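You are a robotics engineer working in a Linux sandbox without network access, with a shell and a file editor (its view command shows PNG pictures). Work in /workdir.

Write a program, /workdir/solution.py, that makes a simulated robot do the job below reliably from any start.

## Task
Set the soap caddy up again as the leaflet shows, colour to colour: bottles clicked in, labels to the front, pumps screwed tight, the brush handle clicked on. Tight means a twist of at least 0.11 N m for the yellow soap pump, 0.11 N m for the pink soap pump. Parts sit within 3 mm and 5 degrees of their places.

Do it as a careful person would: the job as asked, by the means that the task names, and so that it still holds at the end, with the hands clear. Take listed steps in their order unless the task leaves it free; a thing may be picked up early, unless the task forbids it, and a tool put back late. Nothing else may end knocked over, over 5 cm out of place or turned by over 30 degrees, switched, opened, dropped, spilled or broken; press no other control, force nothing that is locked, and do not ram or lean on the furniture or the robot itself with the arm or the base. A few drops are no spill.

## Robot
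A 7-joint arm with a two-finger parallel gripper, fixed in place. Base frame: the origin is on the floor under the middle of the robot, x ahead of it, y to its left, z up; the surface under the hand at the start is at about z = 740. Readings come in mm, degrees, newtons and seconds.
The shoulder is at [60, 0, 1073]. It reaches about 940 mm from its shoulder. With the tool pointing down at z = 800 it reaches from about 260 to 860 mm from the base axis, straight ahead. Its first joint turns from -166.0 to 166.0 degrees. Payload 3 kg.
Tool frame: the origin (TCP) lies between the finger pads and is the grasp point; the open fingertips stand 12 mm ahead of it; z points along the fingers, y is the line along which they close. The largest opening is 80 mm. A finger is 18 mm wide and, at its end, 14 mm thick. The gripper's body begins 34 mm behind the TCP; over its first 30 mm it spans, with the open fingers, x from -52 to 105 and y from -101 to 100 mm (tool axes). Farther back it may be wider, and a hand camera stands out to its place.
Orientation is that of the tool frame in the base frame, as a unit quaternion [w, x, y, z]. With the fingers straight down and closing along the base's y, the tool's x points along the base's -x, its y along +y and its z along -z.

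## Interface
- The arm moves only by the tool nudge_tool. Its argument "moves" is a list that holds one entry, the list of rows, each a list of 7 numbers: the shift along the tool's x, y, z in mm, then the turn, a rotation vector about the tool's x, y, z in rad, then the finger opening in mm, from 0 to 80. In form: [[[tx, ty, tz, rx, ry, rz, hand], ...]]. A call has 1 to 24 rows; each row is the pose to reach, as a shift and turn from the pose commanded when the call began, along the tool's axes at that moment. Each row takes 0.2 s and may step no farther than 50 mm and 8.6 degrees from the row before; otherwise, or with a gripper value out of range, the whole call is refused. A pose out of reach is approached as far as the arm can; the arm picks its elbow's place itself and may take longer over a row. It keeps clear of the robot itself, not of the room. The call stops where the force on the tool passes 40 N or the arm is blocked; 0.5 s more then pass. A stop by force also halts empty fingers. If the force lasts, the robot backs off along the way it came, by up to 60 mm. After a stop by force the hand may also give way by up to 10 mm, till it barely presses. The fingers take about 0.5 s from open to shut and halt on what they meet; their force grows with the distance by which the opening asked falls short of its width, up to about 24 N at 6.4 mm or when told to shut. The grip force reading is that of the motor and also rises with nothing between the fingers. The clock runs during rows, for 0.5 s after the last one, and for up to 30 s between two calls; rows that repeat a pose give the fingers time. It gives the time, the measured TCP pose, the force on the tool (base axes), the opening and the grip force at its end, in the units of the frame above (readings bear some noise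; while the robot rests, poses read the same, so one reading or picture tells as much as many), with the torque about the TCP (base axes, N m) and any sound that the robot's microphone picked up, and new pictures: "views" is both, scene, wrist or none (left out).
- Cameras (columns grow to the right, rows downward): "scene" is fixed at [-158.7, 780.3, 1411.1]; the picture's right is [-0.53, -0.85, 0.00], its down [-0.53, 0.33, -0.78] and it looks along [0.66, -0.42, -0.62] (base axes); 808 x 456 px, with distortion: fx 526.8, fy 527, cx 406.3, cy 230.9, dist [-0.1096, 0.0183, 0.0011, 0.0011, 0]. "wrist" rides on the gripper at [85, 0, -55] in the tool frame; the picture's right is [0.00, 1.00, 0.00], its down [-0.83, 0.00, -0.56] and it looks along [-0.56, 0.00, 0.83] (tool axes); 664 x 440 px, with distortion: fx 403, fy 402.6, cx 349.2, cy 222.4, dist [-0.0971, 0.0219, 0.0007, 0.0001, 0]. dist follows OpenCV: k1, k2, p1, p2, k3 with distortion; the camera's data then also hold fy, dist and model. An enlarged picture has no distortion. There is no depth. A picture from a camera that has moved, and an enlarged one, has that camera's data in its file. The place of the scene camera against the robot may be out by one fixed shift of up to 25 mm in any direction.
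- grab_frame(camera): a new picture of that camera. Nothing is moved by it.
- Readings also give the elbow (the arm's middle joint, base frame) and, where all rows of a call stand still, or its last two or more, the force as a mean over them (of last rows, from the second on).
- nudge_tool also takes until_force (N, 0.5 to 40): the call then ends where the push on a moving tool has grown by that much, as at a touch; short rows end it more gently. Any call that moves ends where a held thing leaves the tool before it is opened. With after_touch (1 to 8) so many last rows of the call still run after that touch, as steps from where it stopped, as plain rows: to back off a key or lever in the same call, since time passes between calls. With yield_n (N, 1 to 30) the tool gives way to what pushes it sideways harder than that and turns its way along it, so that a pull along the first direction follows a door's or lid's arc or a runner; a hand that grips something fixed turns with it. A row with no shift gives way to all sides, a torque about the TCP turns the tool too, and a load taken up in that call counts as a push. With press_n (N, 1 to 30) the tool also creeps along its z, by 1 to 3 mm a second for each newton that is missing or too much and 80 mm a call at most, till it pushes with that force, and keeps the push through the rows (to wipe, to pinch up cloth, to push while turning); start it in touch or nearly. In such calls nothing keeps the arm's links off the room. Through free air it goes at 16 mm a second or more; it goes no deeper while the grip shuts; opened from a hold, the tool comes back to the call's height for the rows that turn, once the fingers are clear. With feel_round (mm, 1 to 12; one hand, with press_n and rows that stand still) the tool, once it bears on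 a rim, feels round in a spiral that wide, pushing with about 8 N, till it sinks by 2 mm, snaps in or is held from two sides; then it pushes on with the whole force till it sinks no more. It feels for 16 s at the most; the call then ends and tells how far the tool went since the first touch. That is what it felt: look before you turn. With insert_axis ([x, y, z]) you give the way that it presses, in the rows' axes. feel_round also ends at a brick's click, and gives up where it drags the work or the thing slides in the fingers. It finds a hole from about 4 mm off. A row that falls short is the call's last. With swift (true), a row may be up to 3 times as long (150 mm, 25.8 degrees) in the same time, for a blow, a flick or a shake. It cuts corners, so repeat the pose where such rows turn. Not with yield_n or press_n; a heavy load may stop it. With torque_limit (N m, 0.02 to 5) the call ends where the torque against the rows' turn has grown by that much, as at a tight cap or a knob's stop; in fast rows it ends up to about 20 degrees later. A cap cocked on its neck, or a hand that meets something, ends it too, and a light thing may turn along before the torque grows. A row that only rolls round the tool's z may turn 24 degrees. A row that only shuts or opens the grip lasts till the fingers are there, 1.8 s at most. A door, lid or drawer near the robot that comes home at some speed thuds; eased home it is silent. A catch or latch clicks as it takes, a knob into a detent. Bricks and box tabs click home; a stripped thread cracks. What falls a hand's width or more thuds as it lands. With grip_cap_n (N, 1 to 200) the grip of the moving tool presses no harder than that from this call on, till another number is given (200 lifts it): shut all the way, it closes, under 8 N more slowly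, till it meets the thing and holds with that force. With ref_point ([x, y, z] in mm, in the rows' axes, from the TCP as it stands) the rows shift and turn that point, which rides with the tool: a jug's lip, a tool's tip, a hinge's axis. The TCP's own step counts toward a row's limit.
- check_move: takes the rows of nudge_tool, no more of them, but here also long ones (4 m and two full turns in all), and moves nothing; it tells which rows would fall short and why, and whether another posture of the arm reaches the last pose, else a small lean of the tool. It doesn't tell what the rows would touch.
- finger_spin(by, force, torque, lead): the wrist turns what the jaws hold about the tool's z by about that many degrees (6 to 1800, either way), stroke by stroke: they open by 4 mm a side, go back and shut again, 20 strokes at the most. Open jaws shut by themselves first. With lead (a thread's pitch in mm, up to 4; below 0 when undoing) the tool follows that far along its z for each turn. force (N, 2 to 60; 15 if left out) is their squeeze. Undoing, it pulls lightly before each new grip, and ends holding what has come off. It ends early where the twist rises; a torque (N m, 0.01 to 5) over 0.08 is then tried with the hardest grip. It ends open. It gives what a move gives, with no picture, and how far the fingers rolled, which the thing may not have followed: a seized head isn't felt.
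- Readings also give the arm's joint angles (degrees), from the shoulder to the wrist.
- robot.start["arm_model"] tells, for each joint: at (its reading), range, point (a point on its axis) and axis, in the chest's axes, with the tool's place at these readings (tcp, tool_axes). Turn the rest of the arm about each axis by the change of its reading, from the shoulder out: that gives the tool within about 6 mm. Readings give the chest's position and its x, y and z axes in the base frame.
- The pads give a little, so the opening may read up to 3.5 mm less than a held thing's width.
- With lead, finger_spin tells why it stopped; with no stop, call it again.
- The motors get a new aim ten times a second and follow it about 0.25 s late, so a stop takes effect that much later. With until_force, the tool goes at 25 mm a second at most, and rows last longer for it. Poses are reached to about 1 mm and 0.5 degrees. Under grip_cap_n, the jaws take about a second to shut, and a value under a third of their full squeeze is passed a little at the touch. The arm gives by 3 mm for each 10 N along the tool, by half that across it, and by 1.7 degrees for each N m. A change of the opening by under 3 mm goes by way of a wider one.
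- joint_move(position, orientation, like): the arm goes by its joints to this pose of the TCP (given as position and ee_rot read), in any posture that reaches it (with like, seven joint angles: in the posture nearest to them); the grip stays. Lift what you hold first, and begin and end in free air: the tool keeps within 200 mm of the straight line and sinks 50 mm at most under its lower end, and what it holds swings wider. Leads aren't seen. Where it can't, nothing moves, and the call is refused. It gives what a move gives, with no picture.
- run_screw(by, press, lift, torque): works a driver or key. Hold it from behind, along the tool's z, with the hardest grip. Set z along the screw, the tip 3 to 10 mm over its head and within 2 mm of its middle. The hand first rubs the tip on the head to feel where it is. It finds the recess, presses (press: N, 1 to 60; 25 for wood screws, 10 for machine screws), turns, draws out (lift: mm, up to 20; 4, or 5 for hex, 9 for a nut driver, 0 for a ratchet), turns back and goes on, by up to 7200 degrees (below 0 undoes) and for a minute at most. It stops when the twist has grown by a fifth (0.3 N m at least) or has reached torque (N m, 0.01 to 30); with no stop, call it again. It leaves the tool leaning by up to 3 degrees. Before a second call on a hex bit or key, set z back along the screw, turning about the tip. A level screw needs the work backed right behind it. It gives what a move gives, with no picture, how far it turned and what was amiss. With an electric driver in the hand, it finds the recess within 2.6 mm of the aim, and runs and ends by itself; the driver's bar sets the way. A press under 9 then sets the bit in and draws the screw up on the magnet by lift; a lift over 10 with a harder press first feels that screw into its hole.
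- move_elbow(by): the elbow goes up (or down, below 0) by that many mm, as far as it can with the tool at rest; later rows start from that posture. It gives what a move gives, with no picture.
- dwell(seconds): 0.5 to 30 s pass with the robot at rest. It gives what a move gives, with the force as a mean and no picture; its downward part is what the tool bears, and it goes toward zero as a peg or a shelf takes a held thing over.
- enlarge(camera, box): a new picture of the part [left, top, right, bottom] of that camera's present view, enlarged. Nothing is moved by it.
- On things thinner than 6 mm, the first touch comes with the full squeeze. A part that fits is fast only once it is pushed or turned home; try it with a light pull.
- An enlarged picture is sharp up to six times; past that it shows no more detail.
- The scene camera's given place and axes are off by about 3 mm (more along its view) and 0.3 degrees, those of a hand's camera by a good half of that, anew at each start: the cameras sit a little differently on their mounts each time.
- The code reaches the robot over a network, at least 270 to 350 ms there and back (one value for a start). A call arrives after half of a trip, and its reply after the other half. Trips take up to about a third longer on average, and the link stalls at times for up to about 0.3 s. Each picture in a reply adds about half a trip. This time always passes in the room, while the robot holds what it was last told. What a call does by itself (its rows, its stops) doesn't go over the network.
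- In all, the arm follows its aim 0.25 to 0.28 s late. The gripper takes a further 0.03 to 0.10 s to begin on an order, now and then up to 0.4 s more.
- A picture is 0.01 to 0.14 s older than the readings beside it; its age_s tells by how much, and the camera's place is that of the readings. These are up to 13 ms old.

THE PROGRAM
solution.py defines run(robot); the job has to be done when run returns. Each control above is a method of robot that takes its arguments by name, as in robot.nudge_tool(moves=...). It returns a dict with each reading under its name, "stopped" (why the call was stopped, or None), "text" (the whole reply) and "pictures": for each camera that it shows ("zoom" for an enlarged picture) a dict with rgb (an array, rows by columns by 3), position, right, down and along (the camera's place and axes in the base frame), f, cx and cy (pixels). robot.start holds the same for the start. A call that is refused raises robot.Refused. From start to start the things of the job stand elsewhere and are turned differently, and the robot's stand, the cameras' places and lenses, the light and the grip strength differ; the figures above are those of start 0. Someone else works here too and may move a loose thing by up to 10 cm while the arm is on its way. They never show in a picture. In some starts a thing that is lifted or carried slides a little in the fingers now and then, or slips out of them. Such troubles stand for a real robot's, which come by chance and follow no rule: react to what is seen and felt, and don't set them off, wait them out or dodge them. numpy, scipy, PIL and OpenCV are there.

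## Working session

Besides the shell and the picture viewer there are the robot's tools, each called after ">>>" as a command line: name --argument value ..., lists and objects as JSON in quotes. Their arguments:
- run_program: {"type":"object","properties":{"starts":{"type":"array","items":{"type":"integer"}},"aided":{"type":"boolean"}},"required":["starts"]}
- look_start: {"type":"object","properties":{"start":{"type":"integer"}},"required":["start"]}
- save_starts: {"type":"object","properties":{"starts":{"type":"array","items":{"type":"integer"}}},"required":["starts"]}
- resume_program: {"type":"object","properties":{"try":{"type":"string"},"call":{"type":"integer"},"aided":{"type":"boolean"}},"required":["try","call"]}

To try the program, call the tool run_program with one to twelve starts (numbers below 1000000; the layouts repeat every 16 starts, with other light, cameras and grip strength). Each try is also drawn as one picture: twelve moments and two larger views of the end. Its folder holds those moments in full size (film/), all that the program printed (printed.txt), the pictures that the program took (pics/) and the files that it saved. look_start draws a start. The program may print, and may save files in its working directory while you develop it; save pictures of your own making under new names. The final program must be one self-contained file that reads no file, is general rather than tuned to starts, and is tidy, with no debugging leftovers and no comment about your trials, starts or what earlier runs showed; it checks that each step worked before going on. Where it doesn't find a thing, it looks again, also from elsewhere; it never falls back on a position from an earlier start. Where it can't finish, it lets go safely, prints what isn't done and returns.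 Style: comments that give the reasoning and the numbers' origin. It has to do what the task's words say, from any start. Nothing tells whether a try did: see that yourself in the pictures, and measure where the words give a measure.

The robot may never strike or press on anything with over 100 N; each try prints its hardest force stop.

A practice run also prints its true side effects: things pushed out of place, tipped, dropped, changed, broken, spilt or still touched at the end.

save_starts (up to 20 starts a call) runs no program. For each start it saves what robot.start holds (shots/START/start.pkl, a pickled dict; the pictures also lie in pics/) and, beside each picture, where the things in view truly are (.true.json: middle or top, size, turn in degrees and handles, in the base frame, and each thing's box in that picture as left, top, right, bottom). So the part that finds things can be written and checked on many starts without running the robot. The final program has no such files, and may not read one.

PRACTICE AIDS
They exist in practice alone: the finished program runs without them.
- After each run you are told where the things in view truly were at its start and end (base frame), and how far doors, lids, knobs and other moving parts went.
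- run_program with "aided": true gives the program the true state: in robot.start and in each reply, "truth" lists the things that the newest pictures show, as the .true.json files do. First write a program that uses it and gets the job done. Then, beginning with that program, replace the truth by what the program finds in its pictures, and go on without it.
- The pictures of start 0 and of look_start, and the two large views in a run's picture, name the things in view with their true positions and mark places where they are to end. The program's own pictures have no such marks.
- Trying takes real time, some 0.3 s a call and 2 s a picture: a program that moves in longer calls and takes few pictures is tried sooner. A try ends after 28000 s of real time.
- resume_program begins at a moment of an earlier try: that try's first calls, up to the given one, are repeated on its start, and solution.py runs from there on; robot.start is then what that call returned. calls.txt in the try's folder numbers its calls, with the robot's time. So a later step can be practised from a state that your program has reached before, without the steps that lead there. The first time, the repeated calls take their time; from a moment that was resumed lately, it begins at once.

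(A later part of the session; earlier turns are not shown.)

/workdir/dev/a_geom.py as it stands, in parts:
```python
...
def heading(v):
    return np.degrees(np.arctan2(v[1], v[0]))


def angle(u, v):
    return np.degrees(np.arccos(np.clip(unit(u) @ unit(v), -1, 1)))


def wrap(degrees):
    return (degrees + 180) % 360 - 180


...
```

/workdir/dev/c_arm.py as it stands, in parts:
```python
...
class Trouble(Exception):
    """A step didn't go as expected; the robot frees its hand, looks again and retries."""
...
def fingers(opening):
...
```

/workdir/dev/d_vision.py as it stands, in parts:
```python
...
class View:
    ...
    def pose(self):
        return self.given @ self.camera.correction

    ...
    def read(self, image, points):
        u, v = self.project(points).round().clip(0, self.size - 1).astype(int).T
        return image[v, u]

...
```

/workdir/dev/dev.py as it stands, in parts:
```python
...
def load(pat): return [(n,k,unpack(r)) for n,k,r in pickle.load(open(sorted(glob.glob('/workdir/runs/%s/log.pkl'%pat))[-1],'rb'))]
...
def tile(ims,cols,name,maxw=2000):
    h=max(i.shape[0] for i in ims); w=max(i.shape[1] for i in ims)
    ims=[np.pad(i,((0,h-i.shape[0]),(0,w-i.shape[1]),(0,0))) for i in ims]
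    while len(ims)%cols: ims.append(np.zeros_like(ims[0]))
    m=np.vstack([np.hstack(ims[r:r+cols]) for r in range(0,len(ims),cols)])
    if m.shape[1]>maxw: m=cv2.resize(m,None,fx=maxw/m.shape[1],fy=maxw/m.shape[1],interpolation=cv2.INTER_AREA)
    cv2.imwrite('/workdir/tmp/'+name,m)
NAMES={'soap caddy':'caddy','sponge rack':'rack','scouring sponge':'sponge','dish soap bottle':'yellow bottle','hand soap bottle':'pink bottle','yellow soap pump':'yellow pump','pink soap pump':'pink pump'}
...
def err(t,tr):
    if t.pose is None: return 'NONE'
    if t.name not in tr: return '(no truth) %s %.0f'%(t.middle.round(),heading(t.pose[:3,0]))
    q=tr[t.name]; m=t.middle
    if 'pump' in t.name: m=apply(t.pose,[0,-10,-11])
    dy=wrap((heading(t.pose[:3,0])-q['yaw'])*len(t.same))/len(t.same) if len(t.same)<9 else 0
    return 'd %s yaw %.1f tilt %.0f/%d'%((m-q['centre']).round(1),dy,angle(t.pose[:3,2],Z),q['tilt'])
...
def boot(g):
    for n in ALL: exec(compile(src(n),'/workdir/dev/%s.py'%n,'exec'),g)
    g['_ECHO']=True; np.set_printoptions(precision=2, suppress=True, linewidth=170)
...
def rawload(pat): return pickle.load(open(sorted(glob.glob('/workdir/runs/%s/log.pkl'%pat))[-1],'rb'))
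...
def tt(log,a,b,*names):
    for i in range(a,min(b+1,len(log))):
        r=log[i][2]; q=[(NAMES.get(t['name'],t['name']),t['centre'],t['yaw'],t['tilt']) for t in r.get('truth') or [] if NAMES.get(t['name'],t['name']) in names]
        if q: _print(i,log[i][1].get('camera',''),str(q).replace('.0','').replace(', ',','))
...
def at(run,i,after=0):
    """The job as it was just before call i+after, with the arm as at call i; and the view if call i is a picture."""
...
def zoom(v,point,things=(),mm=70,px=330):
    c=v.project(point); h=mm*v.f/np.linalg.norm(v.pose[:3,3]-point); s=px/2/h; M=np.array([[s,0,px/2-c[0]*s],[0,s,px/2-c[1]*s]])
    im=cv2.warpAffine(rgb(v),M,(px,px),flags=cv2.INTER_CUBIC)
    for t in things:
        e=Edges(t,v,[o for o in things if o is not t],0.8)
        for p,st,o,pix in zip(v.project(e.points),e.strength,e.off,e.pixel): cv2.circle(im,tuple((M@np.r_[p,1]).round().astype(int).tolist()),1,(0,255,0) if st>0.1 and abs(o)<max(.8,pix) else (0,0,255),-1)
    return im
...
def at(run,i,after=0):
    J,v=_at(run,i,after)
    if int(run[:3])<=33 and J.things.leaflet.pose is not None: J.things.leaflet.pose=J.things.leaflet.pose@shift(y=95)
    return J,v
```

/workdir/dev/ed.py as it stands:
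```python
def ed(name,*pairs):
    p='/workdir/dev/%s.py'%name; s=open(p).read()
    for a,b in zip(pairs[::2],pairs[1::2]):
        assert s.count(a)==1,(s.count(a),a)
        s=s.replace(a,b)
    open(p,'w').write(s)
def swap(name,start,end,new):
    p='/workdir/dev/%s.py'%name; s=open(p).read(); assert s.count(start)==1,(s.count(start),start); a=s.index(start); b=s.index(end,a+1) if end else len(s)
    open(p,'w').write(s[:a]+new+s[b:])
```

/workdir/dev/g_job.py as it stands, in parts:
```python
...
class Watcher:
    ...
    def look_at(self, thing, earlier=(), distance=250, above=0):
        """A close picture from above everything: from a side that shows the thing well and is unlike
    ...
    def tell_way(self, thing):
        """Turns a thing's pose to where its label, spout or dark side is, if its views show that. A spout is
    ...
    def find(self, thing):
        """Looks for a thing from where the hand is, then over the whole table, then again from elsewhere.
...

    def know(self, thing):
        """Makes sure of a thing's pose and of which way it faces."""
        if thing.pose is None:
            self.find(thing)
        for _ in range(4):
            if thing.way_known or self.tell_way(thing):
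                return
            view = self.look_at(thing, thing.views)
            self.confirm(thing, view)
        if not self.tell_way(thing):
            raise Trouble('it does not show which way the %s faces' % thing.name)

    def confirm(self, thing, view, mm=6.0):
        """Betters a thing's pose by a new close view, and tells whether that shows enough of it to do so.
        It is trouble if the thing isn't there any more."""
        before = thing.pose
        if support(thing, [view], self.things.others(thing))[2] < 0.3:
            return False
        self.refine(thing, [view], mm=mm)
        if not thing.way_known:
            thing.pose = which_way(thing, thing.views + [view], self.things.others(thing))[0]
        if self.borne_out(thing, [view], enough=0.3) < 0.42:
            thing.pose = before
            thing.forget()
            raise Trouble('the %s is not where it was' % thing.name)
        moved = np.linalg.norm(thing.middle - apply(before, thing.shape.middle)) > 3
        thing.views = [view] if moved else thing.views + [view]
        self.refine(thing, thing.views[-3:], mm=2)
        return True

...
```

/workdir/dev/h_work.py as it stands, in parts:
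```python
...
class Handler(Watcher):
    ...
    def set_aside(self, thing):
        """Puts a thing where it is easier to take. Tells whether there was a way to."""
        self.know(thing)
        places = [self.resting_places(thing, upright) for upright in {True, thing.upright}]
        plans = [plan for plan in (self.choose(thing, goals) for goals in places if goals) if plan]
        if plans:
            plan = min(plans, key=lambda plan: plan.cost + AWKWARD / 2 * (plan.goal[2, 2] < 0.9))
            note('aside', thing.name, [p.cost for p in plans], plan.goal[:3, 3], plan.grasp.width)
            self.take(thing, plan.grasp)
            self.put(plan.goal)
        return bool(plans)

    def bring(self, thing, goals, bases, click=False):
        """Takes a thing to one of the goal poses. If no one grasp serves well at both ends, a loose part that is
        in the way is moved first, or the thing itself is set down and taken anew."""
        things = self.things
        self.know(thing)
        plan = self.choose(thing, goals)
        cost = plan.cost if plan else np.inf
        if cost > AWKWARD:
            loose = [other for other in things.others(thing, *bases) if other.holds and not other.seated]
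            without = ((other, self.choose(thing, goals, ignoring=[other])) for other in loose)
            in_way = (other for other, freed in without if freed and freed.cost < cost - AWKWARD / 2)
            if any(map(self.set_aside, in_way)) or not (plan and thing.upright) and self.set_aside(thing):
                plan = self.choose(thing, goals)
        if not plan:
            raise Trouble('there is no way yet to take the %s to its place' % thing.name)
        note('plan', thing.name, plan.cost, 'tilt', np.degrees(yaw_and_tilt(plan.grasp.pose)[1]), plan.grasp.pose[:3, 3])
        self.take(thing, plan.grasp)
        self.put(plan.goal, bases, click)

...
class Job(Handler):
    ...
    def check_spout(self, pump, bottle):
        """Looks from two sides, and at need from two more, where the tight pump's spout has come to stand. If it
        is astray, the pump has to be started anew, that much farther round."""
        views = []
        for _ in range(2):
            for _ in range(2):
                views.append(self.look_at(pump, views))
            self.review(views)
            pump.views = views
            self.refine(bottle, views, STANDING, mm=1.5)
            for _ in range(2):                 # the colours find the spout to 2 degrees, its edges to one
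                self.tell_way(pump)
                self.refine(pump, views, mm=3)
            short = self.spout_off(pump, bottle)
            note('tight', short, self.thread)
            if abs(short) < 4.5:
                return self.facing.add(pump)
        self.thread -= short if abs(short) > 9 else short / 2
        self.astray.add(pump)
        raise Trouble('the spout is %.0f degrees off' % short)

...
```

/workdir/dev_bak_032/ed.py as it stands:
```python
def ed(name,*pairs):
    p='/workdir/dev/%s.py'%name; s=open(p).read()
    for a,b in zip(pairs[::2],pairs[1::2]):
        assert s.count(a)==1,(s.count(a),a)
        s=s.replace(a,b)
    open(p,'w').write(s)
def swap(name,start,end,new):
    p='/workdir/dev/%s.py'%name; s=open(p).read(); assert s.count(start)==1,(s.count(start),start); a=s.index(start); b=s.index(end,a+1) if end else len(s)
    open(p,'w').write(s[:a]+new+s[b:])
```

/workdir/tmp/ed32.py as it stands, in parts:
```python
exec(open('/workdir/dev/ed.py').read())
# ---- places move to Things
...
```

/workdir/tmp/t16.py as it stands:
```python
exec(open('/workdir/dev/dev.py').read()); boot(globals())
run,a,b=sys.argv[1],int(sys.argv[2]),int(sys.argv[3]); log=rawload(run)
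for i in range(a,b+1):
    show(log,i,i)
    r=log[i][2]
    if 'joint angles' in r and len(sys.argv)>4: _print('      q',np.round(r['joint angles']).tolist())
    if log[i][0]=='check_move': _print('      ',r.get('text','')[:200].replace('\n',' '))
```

```bash
cd /workdir; export OMP_NUM_THREADS=1 OPENBLAS_NUM_THREADS=1; cat > tmp/t25.py <<'E'
exec(open('/workdir/dev/dev.py').read()); boot(globals())
run='034_start60'; log=rawload(run); ims=[]
for i in range(114,146):
    if log[i][0]=='grab_frame':
        J,v=at(run,i); t=J.by['yellow bottle']; d=v.pose[:3,3]-t.middle
        _print(i,'az',round(heading(d)),'el',round(90-angle(d,Z)),'dist',round(np.linalg.norm(d)),err(t,J.tr))
        ims.append(zoom(v,t.middle,[],px=220))
J,v=at(run,114)
tile(ims[:12],6,'a.png')
E
python tmp/t25.py
```

```text
114 az -70 el 8 dist 564 d [-0.5  2.  -0. ] yaw -1.7 tilt 0/0
118 az -151 el 42 dist 271 d [-0.5  2.  -0. ] yaw -1.7 tilt 0/0
121 az -60 el 42 dist 272 d [0.8 1.2 0. ] yaw 1.2 tilt 0/0
124 az -120 el 42 dist 271 d [-0.1  1.1  0. ] yaw 3.2 tilt 0/0
126 az -120 el 42 dist 271 d [0.  1.2 0. ] yaw 0.4 tilt 0/0
129 az -120 el 42 dist 272 d [-0.1  1.6  0. ] yaw -0.2 tilt 0/0
131 az -120 el 42 dist 271 d [-0.   1.4  0. ] yaw -1.2 tilt 0/0
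133 az -120 el 42 dist 271 d [-0.   1.4  0. ] yaw -1.2 tilt 0/0
135 az -120 el 42 dist 271 d [-0.   1.4  0. ] yaw -1.2 tilt 0/0
138 az -120 el 42 dist 272 d [-0.   1.5  0. ] yaw -1.3 tilt 0/0
140 az -120 el 42 dist 271 d [-0.   1.4  0. ] yaw -1.2 tilt 0/0
142 az -120 el 42 dist 272 d [-0.   1.6  0. ] yaw -1.5 tilt 0/0
144 az -120 el 42 dist 272 d [ 0.2  2.1 -0. ] yaw -1.4 tilt 0/0
```

```bash
cd /workdir; export OMP_NUM_THREADS=1 OPENBLAS_NUM_THREADS=1; cat tmp/drift.py; cat > tmp/t26.py <<'E'
exec(open('/workdir/dev/dev.py').read()); boot(globals())
run,name,a,b=sys.argv[1],sys.argv[2],int(sys.argv[3]),int(sys.argv[4])
log=rawload(run); st=pickle.load(open('/workdir/runs/%s/states.pkl'%run,'rb'))
for i in range(a,b):
    r=log[i][2]
    for t in r.get('truth') or []:
        if NAMES.get(t['name'],t['name'])==name and i+1 in st and st[i+1]['things'][name][0] is not None:
            P=st[i+1]['things'][name][0]
            _print(i,log[i][1].get('camera'),'true',t['centre'],t['yaw'],t['tilt'],'est yaw %.1f'%heading(P[:3,0]),'d %.1f'%wrap(heading(P[:3,0])-t['yaw']),st[i+1]['held'])
E
python tmp/t26.py 034_start49 'pink pump' 0 60; python tmp/t26.py 034_start49 'pink pump' 410 600; sed -n '/^\[41[0-9]\]/,/^\[448\]/p' runs/034_start49/notes.txt | cut -c1-150
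```

```text
exec(open('/workdir/dev/dev.py').read()); boot(globals())
run=sys.argv[1]; J,_=at(run,30); log,states,_=_CACHE[run]
for name in sys.argv[2:]:
    th=J.by[name]; last=None; out=[]
    for i in sorted(states):
        if i<38: continue
        p=states[i]['things'][name][0]; tr=truths([log[i-1]])
        if p is None or states[i]['held']==name or name not in tr: continue
        m=apply(p,[0,-10,-11] if 'pump' in name else th.shape.middle); e=np.r_[m-tr[name]['centre'],wrap(heading(p[:3,0])-tr[name]['yaw'])*(len(th.same)==1)]
        if last is None or np.abs(e-last).max()>1.5: out.append('%d:%s'%(i,','.join('%.0f'%x for x in e))); last=e
    _print(name,' '.join(out))
22 wrist true [778.0, 221.0, 811.0] -38.0 0 est yaw -37.8 d 0.2 None
23 None true [778.0, 221.0, 811.0] -38.0 0 est yaw -37.8 d 0.2 None
24 None true [778.0, 221.0, 811.0] -38.0 0 est yaw -37.8 d 0.2 None
25 None true [778.0, 221.0, 811.0] -38.0 0 est yaw -37.8 d 0.2 None
26 wrist true [778.0, 221.0, 811.0] -38.0 0 est yaw -37.8 d 0.2 None
27 None true [778.0, 221.0, 811.0] -38.0 0 est yaw -37.8 d 0.2 None
28 None true [778.0, 221.0, 811.0] -38.0 0 est yaw -37.8 d 0.2 None
29 None true [778.0, 221.0, 811.0] -38.0 0 est yaw -37.8 d 0.2 None
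30 wrist true [778.0, 221.0, 811.0] -38.0 0 est yaw -37.8 d 0.2 None
31 None true [778.0, 221.0, 811.0] -38.0 0 est yaw -37.8 d 0.2 None
32 None true [778.0, 221.0, 811.0] -38.0 0 est yaw -37.8 d 0.2 None
33 None true [778.0, 221.0, 811.0] -38.0 0 est yaw -37.8 d 0.2 None
34 None true [778.0, 221.0, 811.0] -38.0 0 est yaw -37.8 d 0.2 None
35 wrist true [778.0, 221.0, 811.0] -38.0 0 est yaw -37.8 d 0.2 None
36 None true [778.0, 221.0, 811.0] -38.0 0 est yaw -37.8 d 0.2 None
37 None true [778.0, 221.0, 811.0] -38.0 0 est yaw -37.8 d 0.2 None
38 None true [778.0, 221.0, 811.0] -38.0 0 est yaw -37.8 d 0.2 None
39 None true [778.0, 221.0, 811.0] -38.0 0 est yaw -37.8 d 0.2 None
40 None true [778.0, 221.0, 811.0] -38.0 0 est yaw -37.8 d 0.2 None
41 wrist true [778.0, 221.0, 811.0] -38.0 0 est yaw -37.3 d 0.7 None
42 scene true [778.0, 221.0, 811.0] -38.0 0 est yaw -37.3 d 0.7 None
43 None true [778.0, 221.0, 811.0] -38.0 0 est yaw -37.3 d 0.7 None
44 None true [778.0, 221.0, 811.0] -38.0 0 est yaw -37.3 d 0.7 None
45 None true [778.0, 221.0, 811.0] -38.0 0 est yaw -37.3 d 0.7 None
46 None true [778.0, 221.0, 811.0] -38.0 0 est yaw -37.3 d 0.7 None
47 wrist true [778.0, 221.0, 811.0] -38.0 0 est yaw -38.6 d -0.6 None
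48 None true [778.0, 221.0, 811.0] -38.0 0 est yaw -38.6 d -0.6 None
49 None true [778.0, 221.0, 811.0] -38.0 0 est yaw -38.6 d -0.6 None
50 None true [778.0, 221.0, 811.0] -38.0 0 est yaw -38.6 d -0.6 None
51 None true [778.0, 221.0, 811.0] -38.0 0 est yaw -38.6 d -0.6 None
52 None true [778.0, 221.0, 811.0] -38.0 0 est yaw -38.6 d -0.6 None
53 wrist true [778.0, 221.0, 811.0] -38.0 0 est yaw -38.6 d -0.6 None
54 scene true [778.0, 221.0, 811.0] -38.0 0 est yaw -38.6 d -0.6 None
55 None true [778.0, 221.0, 811.0] -38.0 0 est yaw -38.6 d -0.6 None
56 None true [778.0, 221.0, 811.0] -38.0 0 est yaw -38.6 d -0.6 None
57 wrist true [778.0, 221.0, 811.0] -38.0 0 est yaw -38.6 d -0.6 None
58 None true [778.0, 221.0, 811.0] -38.0 0 est yaw -38.6 d -0.6 rack
59 None true [778.0, 221.0, 811.0] -38.0 0 est yaw -38.6 d -0.6 rack
410 None true [778.0, 221.0, 811.0] -38.0 0 est yaw -38.6 d -0.6 None
411 None true [778.0, 221.0, 811.0] -38.0 0 est yaw -38.6 d -0.6 None
412 None true [778.0, 221.0, 811.0] -38.0 0 est yaw -38.6 d -0.6 None
413 wrist true [778.0, 221.0, 811.0] -38.0 0 est yaw -38.6 d -0.6 None
414 None true [778.0, 221.0, 811.0] -38.0 0 est yaw -38.6 d -0.6 None
415 None true [778.0, 221.0, 811.0] -38.0 0 est yaw -38.6 d -0.6 None
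416 None true [778.0, 221.0, 811.0] -38.0 0 est yaw -38.6 d -0.6 None
417 wrist true [778.0, 221.0, 811.0] -38.0 0 est yaw -38.6 d -0.6 None
418 None true [778.0, 221.0, 811.0] -38.0 0 est yaw -38.6 d -0.6 None
419 None true [778.0, 221.0, 811.0] -38.0 0 est yaw -38.6 d -0.6 None
420 None true [778.0, 221.0, 811.0] -38.0 0 est yaw -38.6 d -0.6 None
421 None true [778.0, 221.0, 811.0] -38.0 0 est yaw -38.6 d -0.6 None
422 wrist true [778.0, 221.0, 811.0] -38.0 0 est yaw -38.6 d -0.6 None
423 scene true [778.0, 221.0, 811.0] -38.0 0 est yaw -38.3 d -0.3 None
424 None true [778.0, 221.0, 811.0] -38.0 0 est yaw -38.3 d -0.3 None
425 wrist true [778.0, 221.0, 811.0] -38.0 0 est yaw -37.7 d 0.3 None
426 None true [778.0, 221.0, 811.0] -38.0 0 est yaw -37.7 d 0.3 pink pump
427 None true [778.0, 221.0, 811.0] -38.0 0 est yaw -37.7 d 0.3 pink pump
428 None true [778.0, 221.0, 891.0] -38.0 0 est yaw -37.7 d 0.3 pink pump
429 wrist true [778.0, 221.0, 891.0] -38.0 0 est yaw -37.7 d 0.3 pink pump
430 None true [778.0, 221.0, 891.0] -38.0 0 est yaw -37.7 d 0.3 pink pump
431 None true [778.0, 221.0, 891.0] -38.0 0 est yaw -37.7 d 0.3 pink pump
432 None true [778.0, 222.0, 936.0] -38.0 0 est yaw -37.7 d 0.3 pink pump
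433 None true [688.0, 254.0, 935.0] 34.0 0 est yaw -37.7 d -71.7 pink pump
434 None true [589.0, 301.0, 935.0] 119.0 1 est yaw -37.7 d -156.7 pink pump
435 wrist true [589.0, 301.0, 935.0] 119.0 1 est yaw 130.3 d 11.3 pink pump
436 None true [588.0, 301.0, 936.0] 118.0 0 est yaw 130.3 d 12.3 pink pump
437 None true [588.0, 303.0, 860.0] 118.0 0 est yaw 130.3 d 12.3 pink pump
438 None true [588.0, 303.0, 849.0] 118.0 0 est yaw 130.4 d 12.4 pink pump
439 None true [588.0, 303.0, 849.0] 118.0 0 est yaw 130.4 d 12.4 None
440 None true [588.0, 303.0, 849.0] 118.0 0 est yaw 130.4 d 12.4 None
441 wrist true [588.0, 303.0, 849.0] 118.0 0 est yaw 128.3 d 10.3 None
442 None true [588.0, 303.0, 849.0] 118.0 0 est yaw 128.3 d 10.3 None
443 None true [588.0, 303.0, 849.0] 118.0 0 est yaw 128.3 d 10.3 None
444 None true [588.0, 303.0, 849.0] 118.0 0 est yaw 128.3 d 10.3 None
445 None true [588.0, 303.0, 849.0] 118.0 0 est yaw 128.3 d 10.3 None
446 None true [588.0, 303.0, 849.0] 118.0 0 est yaw 128.3 d 10.3 None
447 None true [571.0, 302.0, 847.0] -122.0 0 est yaw 128.3 d -109.7 None
448 None true [577.0, 307.0, 846.0] -167.0 0 est yaw -156.4 d 10.6 None
449 None true [577.0, 307.0, 846.0] -167.0 0 est yaw -156.4 d 10.6 None
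450 None true [577.0, 307.0, 846.0] -167.0 0 est yaw -156.4 d 10.6 None
451 wrist true [577.0, 307.0, 846.0] -167.0 0 est yaw -156.4 d 10.6 None
452 None true [577.0, 307.0, 846.0] -167.0 0 est yaw -156.4 d 10.6 None
453 None true [577.0, 307.0, 846.0] -167.0 0 est yaw -156.4 d 10.6 None
454 None true [577.0, 307.0, 846.0] -167.0 0 est yaw -156.4 d 10.6 None
455 None true [577.0, 307.0, 846.0] -167.0 0 est yaw -156.4 d 10.6 None
456 None true [578.0, 307.0, 847.0] -167.0 1 est yaw -156.4 d 10.6 None
457 None true [577.0, 288.0, 845.0] -17.0 0 est yaw -6.9 d 10.1 None
458 None true [577.0, 288.0, 845.0] -18.0 0 est yaw -6.9 d 11.1 None
459 None true [577.0, 288.0, 845.0] -18.0 0 est yaw -6.9 d 11.1 None
460 wrist true [577.0, 288.0, 845.0] -18.0 0 est yaw -6.9 d 11.1 None
461 None true [577.0, 288.0, 845.0] -18.0 0 est yaw -6.9 d 11.1 None
462 None true [577.0, 288.0, 845.0] -18.0 0 est yaw -6.9 d 11.1 None
463 None true [577.0, 288.0, 845.0] -18.0 0 est yaw -6.9 d 11.1 None
464 None true [577.0, 288.0, 845.0] -18.0 0 est yaw -6.9 d 11.1 None
465 None true [577.0, 288.0, 845.0] -18.0 0 est yaw -6.9 d 11.1 None
466 None true [577.0, 288.0, 845.0] -18.0 0 est yaw -6.9 d 11.1 None
467 None true [584.0, 307.0, 843.0] 162.0 0 est yaw 173.1 d 11.1 None
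468 None true [584.0, 307.0, 843.0] 162.0 0 est yaw 173.1 d 11.1 None
469 None true [584.0, 307.0, 843.0] 162.0 0 est yaw 173.1 d 11.1 None
470 wrist true [584.0, 307.0, 843.0] 162.0 0 est yaw 173.1 d 11.1 None
471 None true [584.0, 307.0, 843.0] 162.0 0 est yaw 173.1 d 11.1 None
472 None true [584.0, 307.0, 843.0] 162.0 0 est yaw 173.1 d 11.1 None
473 None true [584.0, 307.0, 843.0] 162.0 0 est yaw 173.1 d 11.1 None
474 None true [584.0, 307.0, 843.0] 162.0 0 est yaw 173.1 d 11.1 None
475 None true [584.0, 307.0, 843.0] 162.0 1 est yaw 173.1 d 11.1 None
476 None true [589.0, 293.0, 842.0] 65.0 0 est yaw 173.1 d 108.1 None
477 None true [577.0, 288.0, 842.0] -18.0 0 est yaw -6.9 d 11.1 None
478 None true [576.0, 288.0, 842.0] -18.0 0 est yaw -6.9 d 11.1 None
479 None true [576.0, 288.0, 842.0] -18.0 0 est yaw -6.9 d 11.1 None
480 wrist true [576.0, 288.0, 842.0] -18.0 0 est yaw -6.9 d 11.1 None
481 None true [576.0, 288.0, 842.0] -18.0 0 est yaw -6.9 d 11.1 None
482 None true [576.0, 288.0, 842.0] -18.0 0 est yaw -6.9 d 11.1 None
483 None true [576.0, 288.0, 842.0] -18.0 0 est yaw -6.9 d 11.1 None
484 None true [576.0, 288.0, 842.0] -18.0 0 est yaw -6.9 d 11.1 None
485 None true [576.0, 288.0, 842.0] -18.0 0 est yaw -6.9 d 11.1 None
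486 None true [577.0, 288.0, 842.0] -19.0 0 est yaw -6.9 d 12.1 None
487 None true [573.0, 290.0, 842.0] -43.0 0 est yaw -6.9 d 36.1 None
488 None true [572.0, 292.0, 842.0] -55.0 1 est yaw -43.2 d 11.8 None
489 None true [572.0, 292.0, 842.0] -55.0 1 est yaw -43.2 d 11.8 None
490 None true [572.0, 292.0, 842.0] -56.0 1 est yaw -43.2 d 12.8 None
491 None true [571.0, 292.0, 842.0] -57.0 1 est yaw -43.2 d 13.8 None
492 None true [571.0, 291.0, 841.0] -56.0 0 est yaw -43.2 d 12.8 None
493 None true [571.0, 291.0, 841.0] -56.0 0 est yaw -43.2 d 12.8 None
494 wrist true [571.0, 291.0, 841.0] -56.0 0 est yaw -43.2 d 12.8 None
495 None true [571.0, 291.0, 841.0] -56.0 0 est yaw -43.2 d 12.8 None
496 None true [571.0, 291.0, 841.0] -56.0 0 est yaw -43.2 d 12.8 None
497 None true [571.0, 291.0, 841.0] -56.0 0 est yaw -43.2 d 12.8 None
498 wrist true [571.0, 291.0, 841.0] -56.0 0 est yaw -43.2 d 12.8 None
499 None true [571.0, 291.0, 841.0] -56.0 0 est yaw -43.2 d 12.8 None
500 None true [571.0, 291.0, 841.0] -56.0 0 est yaw -43.2 d 12.8 None
501 None true [571.0, 291.0, 841.0] -56.0 0 est yaw -43.2 d 12.8 None
502 wrist true [571.0, 291.0, 841.0] -56.0 0 est yaw -55.9 d 0.1 None
503 None true [571.0, 291.0, 841.0] -56.0 0 est yaw -55.9 d 0.1 None
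504 None true [571.0, 291.0, 841.0] -56.0 0 est yaw -55.9 d 0.1 None
505 None true [571.0, 291.0, 841.0] -56.0 0 est yaw -55.9 d 0.1 None
506 None true [571.0, 291.0, 841.0] -56.0 0 est yaw -55.9 d 0.1 None
507 wrist true [571.0, 291.0, 841.0] -56.0 0 est yaw -55.9 d 0.1 None
508 None true [571.0, 291.0, 841.0] -56.0 0 est yaw -55.9 d 0.1 None
509 None true [571.0, 291.0, 841.0] -56.0 0 est yaw -55.9 d 0.1 None
510 None true [571.0, 291.0, 841.0] -56.0 0 est yaw -55.9 d 0.1 None
511 wrist true [571.0, 291.0, 841.0] -56.0 0 est yaw -56.3 d -0.3 None
512 None true [571.0, 291.0, 841.0] -56.0 0 est yaw -56.3 d -0.3 None
513 None true [571.0, 291.0, 841.0] -56.0 0 est yaw -56.3 d -0.3 None
514 None true [571.0, 291.0, 841.0] -56.0 0 est yaw -56.3 d -0.3 None
515 None true [571.0, 291.0, 841.0] -56.0 0 est yaw -56.3 d -0.3 None
516 None true [571.0, 291.0, 841.0] -56.0 0 est yaw -56.3 d -0.3 None
517 None true [570.0, 292.0, 842.0] -56.0 0 est yaw -56.3 d -0.3 None
518 None true [571.0, 291.0, 842.0] -51.0 1 est yaw -56.3 d -5.3 None
519 None true [584.0, 307.0, 843.0] 153.0 0 est yaw 153.6 d 0.6 None
520 None true [584.0, 307.0, 843.0] 154.0 0 est yaw 153.6 d -0.4 None
521 None true [584.0, 307.0, 843.0] 154.0 0 est yaw 153.6 d -0.4 None
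522 wrist true [584.0, 307.0, 843.0] 154.0 0 est yaw 153.6 d -0.4 None
523 None true [584.0, 307.0, 843.0] 154.0 0 est yaw 153.6 d -0.4 None
524 None true [584.0, 307.0, 843.0] 154.0 0 est yaw 153.6 d -0.4 None
525 None true [584.0, 307.0, 843.0] 154.0 0 est yaw 153.6 d -0.4 None
526 None true [584.0, 307.0, 843.0] 154.0 0 est yaw 153.6 d -0.4 None
527 None true [584.0, 307.0, 843.0] 154.0 0 est yaw 153.6 d -0.4 None
528 None true [583.0, 308.0, 843.0] 160.0 0 est yaw 153.6 d -6.4 None
529 None true [574.0, 289.0, 845.0] -27.0 1 est yaw -26.5 d 0.5 None
530 None true [575.0, 288.0, 846.0] -27.0 0 est yaw -26.5 d 0.5 None
531 None true [575.0, 288.0, 846.0] -27.0 0 est yaw -26.5 d 0.5 None
532 wrist true [575.0, 288.0, 846.0] -27.0 0 est yaw -26.5 d 0.5 None
533 None true [575.0, 288.0, 846.0] -27.0 0 est yaw -26.5 d 0.5 None
534 None true [575.0, 288.0, 846.0] -27.0 0 est yaw -26.5 d 0.5 None
535 None true [575.0, 288.0, 846.0] -27.0 0 est yaw -26.5 d 0.5 None
536 None true [575.0, 288.0, 846.0] -27.0 0 est yaw -26.5 d 0.5 None
537 None true [575.0, 288.0, 846.0] -27.0 0 est yaw -26.5 d 0.5 None
538 None true [575.0, 288.0, 846.0] -27.0 0 est yaw -26.5 d 0.5 None
539 None true [576.0, 288.0, 846.0] -21.0 0 est yaw -26.5 d -5.5 None
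540 None true [584.0, 307.0, 847.0] 153.0 0 est yaw 153.2 d 0.2 None
541 None true [584.0, 306.0, 847.0] 153.0 0 est yaw 153.2 d 0.2 None
542 None true [584.0, 306.0, 847.0] 153.0 0 est yaw 153.2 d 0.2 None
543 wrist true [584.0, 306.0, 847.0] 153.0 0 est yaw 153.2 d 0.2 None
544 None true [584.0, 306.0, 847.0] 153.0 0 est yaw 153.2 d 0.2 None
545 None true [584.0, 306.0, 847.0] 153.0 0 est yaw 153.2 d 0.2 None
546 None true [584.0, 306.0, 847.0] 153.0 0 est yaw 153.2 d 0.2 None
547 None true [584.0, 306.0, 847.0] 153.0 0 est yaw 153.2 d 0.2 None
548 None true [584.0, 306.0, 847.0] 153.0 0 est yaw 153.2 d 0.2 None
549 None true [583.0, 306.0, 847.0] 159.0 0 est yaw 153.2 d -5.8 None
550 None true [575.0, 287.0, 849.0] -27.0 0 est yaw -26.8 d 0.2 None
551 None true [575.0, 288.0, 849.0] -27.0 0 est yaw -26.8 d 0.2 None
552 None true [575.0, 288.0, 849.0] -27.0 0 est yaw -26.8 d 0.2 None
553 wrist true [575.0, 288.0, 849.0] -27.0 0 est yaw -26.8 d 0.2 None
554 None true [575.0, 288.0, 849.0] -27.0 0 est yaw -26.8 d 0.2 None
555 None true [575.0, 288.0, 849.0] -27.0 0 est yaw -26.8 d 0.2 None
556 None true [575.0, 288.0, 849.0] -27.0 0 est yaw -26.8 d 0.2 None
557 None true [575.0, 288.0, 849.0] -27.0 0 est yaw -26.8 d 0.2 None
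558 None true [575.0, 288.0, 849.0] -27.0 0 est yaw -26.8 d 0.2 None
559 None true [575.0, 287.0, 848.0] -27.0 0 est yaw -26.8 d 0.2 None
560 None true [576.0, 288.0, 848.0] -21.0 0 est yaw -26.8 d -5.8 None
561 None true [588.0, 303.0, 849.0] 135.0 0 est yaw 135.3 d 0.3 None
562 None true [587.0, 303.0, 849.0] 135.0 0 est yaw 135.3 d 0.3 None
563 None true [587.0, 303.0, 849.0] 135.0 0 est yaw 135.3 d 0.3 None
564 wrist true [587.0, 303.0, 849.0] 135.0 0 est yaw 135.3 d 0.3 None
565 None true [587.0, 303.0, 849.0] 135.0 0 est yaw 135.3 d 0.3 None
566 None true [587.0, 303.0, 849.0] 135.0 0 est yaw 135.3 d 0.3 None
567 None true [587.0, 303.0, 849.0] 135.0 0 est yaw 135.3 d 0.3 None
568 None true [587.0, 303.0, 849.0] 135.0 0 est yaw 135.3 d 0.3 None
569 wrist true [587.0, 303.0, 849.0] 135.0 0 est yaw 135.3 d 0.3 None
570 scene true [587.0, 303.0, 849.0] 135.0 0 est yaw 133.4 d -1.6 None
571 None true [587.0, 303.0, 849.0] 135.0 0 est yaw 133.4 d -1.6 None
572 wrist true [587.0, 303.0, 849.0] 135.0 0 est yaw 133.3 d -1.7 None
573 None true [587.0, 303.0, 849.0] 135.0 0 est yaw 133.3 d -1.7 pink pump
574 None true [586.0, 304.0, 849.0] 135.0 0 est yaw 133.3 d -1.7 pink pump
575 None true [586.0, 305.0, 936.0] 135.0 0 est yaw 133.3 d -1.7 pink pump
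576 wrist true [586.0, 305.0, 936.0] 135.0 0 est yaw 133.3 d -1.7 pink pump
577 None true [586.0, 305.0, 936.0] 135.0 0 est yaw 133.3 d -1.7 pink pump
578 None true [585.0, 303.0, 937.0] 146.0 1 est yaw 133.3 d -12.7 pink pump
579 wrist true [585.0, 303.0, 937.0] 146.0 1 est yaw 143.9 d -2.1 pink pump
580 None true [586.0, 305.0, 936.0] 146.0 1 est yaw 143.9 d -2.1 pink pump
581 None true [585.0, 305.0, 861.0] 146.0 1 est yaw 143.9 d -2.1 pink pump
582 None true [585.0, 305.0, 849.0] 146.0 0 est yaw 144.1 d -1.9 pink pump
583 None true [585.0, 304.0, 849.0] 146.0 0 est yaw 144.1 d -1.9 None
584 None true [585.0, 304.0, 849.0] 146.0 0 est yaw 144.1 d -1.9 None
585 wrist true [585.0, 304.0, 849.0] 146.0 0 est yaw 145.5 d -0.5 None
586 None true [585.0, 304.0, 849.0] 146.0 0 est yaw 145.5 d -0.5 None
587 None true [585.0, 304.0, 849.0] 146.0 0 est yaw 145.5 d -0.5 None
588 None true [585.0, 304.0, 849.0] 146.0 0 est yaw 145.5 d -0.5 None
589 None true [585.0, 304.0, 849.0] 146.0 0 est yaw 145.5 d -0.5 None
590 None true [585.0, 304.0, 849.0] 146.0 0 est yaw 145.5 d -0.5 None
591 None true [584.0, 305.0, 849.0] 146.0 0 est yaw 145.5 d -0.5 None
592 None true [571.0, 298.0, 847.0] -94.0 1 est yaw 145.5 d -120.5 None
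593 None true [574.0, 305.0, 847.0] -139.0 1 est yaw -139.5 d -0.5 None
594 None true [573.0, 305.0, 847.0] -139.0 0 est yaw -139.5 d -0.5 None
595 None true [573.0, 305.0, 847.0] -139.0 0 est yaw -139.5 d -0.5 None
596 wrist true [573.0, 305.0, 847.0] -139.0 0 est yaw -139.5 d -0.5 None
597 None true [573.0, 305.0, 847.0] -139.0 0 est yaw -139.5 d -0.5 None
598 None true [573.0, 305.0, 847.0] -139.0 0 est yaw -139.5 d -0.5 None
599 None true [573.0, 305.0, 847.0] -139.0 0 est yaw -139.5 d -0.5 None
[417] way yellow pump 1.61
[417] way yellow pump 1.42
[417] tight -0.30 892.00
[417] done yellow pump facing the front True
[417] plan pink pump 1.91 tilt [0.0, 0.0] [0.0, 0.0, 17.0]
[429] in hand pink pump 0.87 [-0.16, 0.09, 0.14, 0.14, -0.28, 0.0]
[435] in hand pink pump 0.72 [1.09, 0.01, 0.81, 0.03, 0.24, -0.0]
[435] track caddy [-0.43, -0.39] 0.04
[435] track pink bottle [0.1, 0.48] 0.35
[438] seat pink pump high -0.01 [-0.11, 0.72] [0.9, -0.4, 3.1] ['pop']
[438] seat pink pump high -0.01 [-0.11, 0.72] [0.9, -0.4, 3.1] ['pop']
[441] done pink pump on its bottle True
[448] stroke 285.00 284.77 False [-0.4, -0.4, 0.6] [0.0, 0.0, 0.05] ['pop']
```

```bash
cd /workdir; export OMP_NUM_THREADS=1 OPENBLAS_NUM_THREADS=1; python - <<'E'
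exec(open('/workdir/dev/ed.py').read())
swap('g_job','    def know(self, thing):','    def confirm(','''    def study(self, thing):
        """Makes sure of a thing's pose, and tells whether it could also be seen which way it faces."""
        if thing.pose is None:
            self.find(thing)
        for _ in range(3):
            if thing.way_known or self.tell_way(thing):
                return True
            self.confirm(thing, self.look_at(thing, thing.views))
        return self.tell_way(thing)

''')
ed('h_work','''        self.know(thing)
        places = [self.resting''','''        places = [self.resting''',
'''    def bring(self, thing, goals''','''    def know(self, thing):
        """Makes sure of a thing's pose and of which way it faces. Where the sides that the camera can get at
        don't tell, the thing is moved to a free place."""
        if not (self.study(thing) or thing.holds and not thing.seated and self.set_aside(thing) and self.study(thing)):
            raise Trouble('it does not show which way the %s faces' % thing.name)

    def bring(self, thing, goals''',
'''            if abs(short) < 4.5:
                return self.facing.add(pump)
        self.thread -= short if abs(short) > 9 else short / 2
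''','''            if abs(short) < 4:
                return self.facing.add(pump)
        # The thread is only to blame if the wrist's turning says so too; else the pump turned in the fingers.
        self.thread = np.median([self.thread, self.thread - short, self.turned[pump]])
''',
'''If it
        is astray, the pump has to be started anew, that much farther round."""''','''If it
        is astray, the pump has to be started anew."""''')
E
grep -n "know(" dev/g_job.py dev/h_work.py; cat tmp/thr.py; python tmp/thr.py 034_start52 034_start55 034_start57 034_start58 034_start59 034_start61 2>&1 | tail -20
```

```text
dev/h_work.py:181:    def know(self, thing):
dev/h_work.py:191:        self.know(thing)
dev/h_work.py:324:        self.know(pump)
exec(open('/workdir/dev/dev.py').read()); boot(globals())
for run in sys.argv[1:]:
    log=rawload(run); notes=open(sorted(glob.glob('/workdir/runs/%s/notes.txt'%run))[-1]).read().split('\n')
    _print('==',run); line=''; cur=None
    def tr(i,name):
        for j in range(i,0,-1):
            for t in log[j][2].get('truth') or []:
                if NAMES.get(t['name'],t['name'])==name: return t
    for n in notes:
        m=re.match(r'\[(\d+)\] (\w+) (.*)',n)
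        if not m: continue
        i=int(m[1])
        if m[2]=='seat' and 'pump' in n: 
            c=m[3].split()[0]
            if cur==i: continue
            cur=i; _print(line); p,b=tr(i+3,c+' pump'),tr(i+3,c+' bottle'); last=p['yaw']-b['yaw']; tot=0
            line='%d %s start %d z%d:'%(i,c[0],last%360,p['centre'][2])
        if m[2]=='stroke':
            by=float(m[3].split()[0]); turned=float(m[3].split()[1])
        if m[2]=='thread':
            p,b=tr(i,c+' pump'),tr(i,c+' bottle'); now=p['yaw']-b['yaw']; d=(last-now)%360
            if by<0: d=-((-d)%360)
            tot+=d; last=now
            line+=' [%.0f/%d z%d]'%(turned,tot,p['centre'][2]-800)
        if m[2]=='tight': line+=' TIGHT true %d seen %s;'%(wrap(last),m[3].split()[0])
    _print(line)

184 y start 346 z811:
208 y start 171 z849: [285/283 z46] [495/494 z46] [675/673 z44] [855/853 z43] [893/892 z42] TIGHT true -1 seen -1.85;
301 p start 172 z849: [285/284 z46] [511/510 z46] [691/689 z44] [871/870 z43] [891/892 z42] TIGHT true 0 seen -1.33;
== 034_start57

185 y start 171 z849: [270/269 z46] [480/480 z45] [661/659 z43] [841/838 z43] [894/891 z42] TIGHT true 0 seen -0.47;
269 p start 171 z849: [285/284 z46] [495/494 z46] [676/673 z44] [856/853 z43] [894/892 z42] TIGHT true -1 seen 1.43;
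== 034_start58

185 y start 172 z849: [195/194 z47] [375/375 z46] [555/554 z44] [735/734 z43] [898/893 z42] TIGHT true -1 seen 0.37;
275 p start 172 z849: [180/178 z48] [360/358 z47] [540/538 z45] [720/718 z44] [899/891 z42] TIGHT true 1 seen 1.68;
== 034_start59

206 y start 172 z849: [270/269 z46] [480/479 z46] [659/658 z44] [840/838 z43] [894/893 z42] TIGHT true -1 seen -2.01;
291 p start 173 z850: [270/269 z48] [495/495 z46] [675/675 z44] [855/852 z43] [892/893 z42] TIGHT true 0 seen 0.03;
== 034_start61

179 y start 172 z849: [210/210 z48] [390/389 z47] [571/568 z45] [750/748 z44] [893/893 z42] TIGHT true -1 seen -0.07;
264 p start 172 z849: [195/195 z48] [376/374 z47] [555/553 z45] [735/732 z44] [893/891 z42] TIGHT true 1 seen -0.15;
```

```bash
cd /workdir; export OMP_NUM_THREADS=1 OPENBLAS_NUM_THREADS=1; sed -n '/^\[18[0-9]\]/,/^\[300\]/p' runs/034_start49/notes.txt | cut -c1-170 | head -24; python tmp/t16.py 034_start49 230 243 | cut -c1-170; python - <<'E'
exec(open('/workdir/dev/dev.py').read()); boot(globals())
log=rawload('034_start49'); tt(log,192,197,'yellow bottle'); tt(log,239,242,'yellow bottle')
E
```

```text
[182] done brush head in place True
[182] way yellow bottle 1.47
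[182] plan yellow bottle 0.05 tilt [0.0, 0.0] [0.0, 0.0, 83.0]
[193] in hand yellow bottle 0.93 [-2.43, 0.27, 3.08, -0.14, 0.24, 0.02]
[195] PRINT yellow bottle clicked in place: the thing slipped out of the fingers
[197] done yellow bottle clicked in place False
[207] way yellow bottle 0.22
[210] way yellow bottle 0.83
[210] done yellow bottle found True
[210] way pink bottle 1.97
[210] aside pink bottle [np.float64(0.011538201256921324)] [180.0, 500.0, 740.0] 54
[221] in hand pink bottle 0.93 [-1.5, -0.09, -0.09, 0.02, 1.04, 0.01]
[226] in hand pink bottle 0.89 [-0.38, -0.48, 0.02, 0.09, 0.57, -0.01]
[228] seat pink bottle high 0.70 [-0.55, -0.03] [-0.7, 0.4, 0.9] []
[228] seat pink bottle high 0.70 [-0.55, -0.03] [-0.7, 0.4, 0.9] []
[231] plan yellow bottle 9.80 tilt [0.0, 70.0] [0.0, 0.0, 72.0]
[241] PRINT yellow bottle clicked in place: something is in the way of the fingers or the view at the yellow bottle
[244] done yellow bottle clicked in place False
[254] way yellow bottle 0.12
[257] way yellow bottle 0.73
[257] done yellow bottle found True
[257] aside yellow bottle [np.float64(5.467705386572956), np.float64(10.245545722313345)] [140.0, 700.0, 740.0] 54
[268] in hand yellow bottle 0.97 [0.0, 0.26, 0.35, 0.03, -2.48, 0.01]
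[273] in hand yellow bottle 0.84 [-2.0, 0.38, 0.37, 0.03, 0.9, 0.02]
230 nudge 6x[-0.1,-0.0,-49.6,-0.0,0.0,-0.1] g66  t476.7 p[176.3,499.8,872.8] y30.1 f[-0.3,-0.6,-0.3] tq-0.01 w65.9
231 grab_ wrist
232 check
       every row is in reach
233 nudge 3x[-1.9,1.0,-71.5,-0.0,0.0,0.0] g66  t480.4 p[177.5,499.2,943.5] y30.1 f[0.1,0.5,-0.4] tq0.02 w65.9
234 nudge 17x[-114.0,56.0,2.8,-8.7,-7.7,-77.5] g66  t484.6 p[247.2,606.5,944.5] y107.9 f[0.4,-0.1,-0.7] tq0.02 w65.9
235 nudge 17x[-77.2,-99.7,13.8,-21.1,-7.4,-75.2] g66  t488.9 p[318.3,710.7,943.7] y-174.2 f[-0.1,-0.1,-0.1] tq0.02 w65.9
236 grab_ wrist
237 grab_ scene
238 nudge 14x[22.5,-0.0,62.0,0.4,-0.7,0.3] g66 {'until_': 3.5} t494.5 p[317.2,709.3,878.3] y-174.8 f[-0.3,-0.7,1.6] tq0.04 w65.9
239 nudge 14x[23.5,-0.0,61.5,0.5,-0.6,0.2] g66 {'until_': 3.5} t498.2 p[317.4,710.7,812.4] y-174.5 f[0.7,-0.7,0.4] tq0.04 w65.9
240 grab_ wrist
241 nudge 11x[-2.1,0.6,51.1,0.3,1.3,0.1] g66 {'until_': 3.5} t502.4 p[296.8,706.8,766.4] y-175.0 f[-0.1,-0.8,0.5] tq0.00 w65.9 STOP stopped in row 11: the force on the to
242 nudge 7x[0.0,-0.0,-40.0,-0.0,-0.0,-0.0] g66  t504.6 p[310.0,708.4,802.2] y-175.0 f[-0.5,-0.4,0.7] tq-0.02 w65.9
243 nudge 9x[-50.3,-1.3,-132.1,0.0,0.0,-0.0] g66  t507.4 p[308.9,707.7,943.6] y-175.0 f[-0.2,0.2,0.1] tq0.01 w65.9
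192  [('yellow bottle',[183,681,808],8,0)]
193 wrist [('yellow bottle',[183,681,808],8,0)]
194  [('yellow bottle',[183,681,808],8,0)]
195  [('yellow bottle',[282,706,767],-158,90)]
196  [('yellow bottle',[282,706,767],-158,90)]
197  [('yellow bottle',[282,706,767],-158,90)]
239  [('yellow bottle',[282,706,767],-158,90)]
240 wrist [('yellow bottle',[282,706,767],-158,90)]
241  [('yellow bottle',[282,706,767],174,90)]
242  [('yellow bottle',[282,706,767],-175,90)]
```

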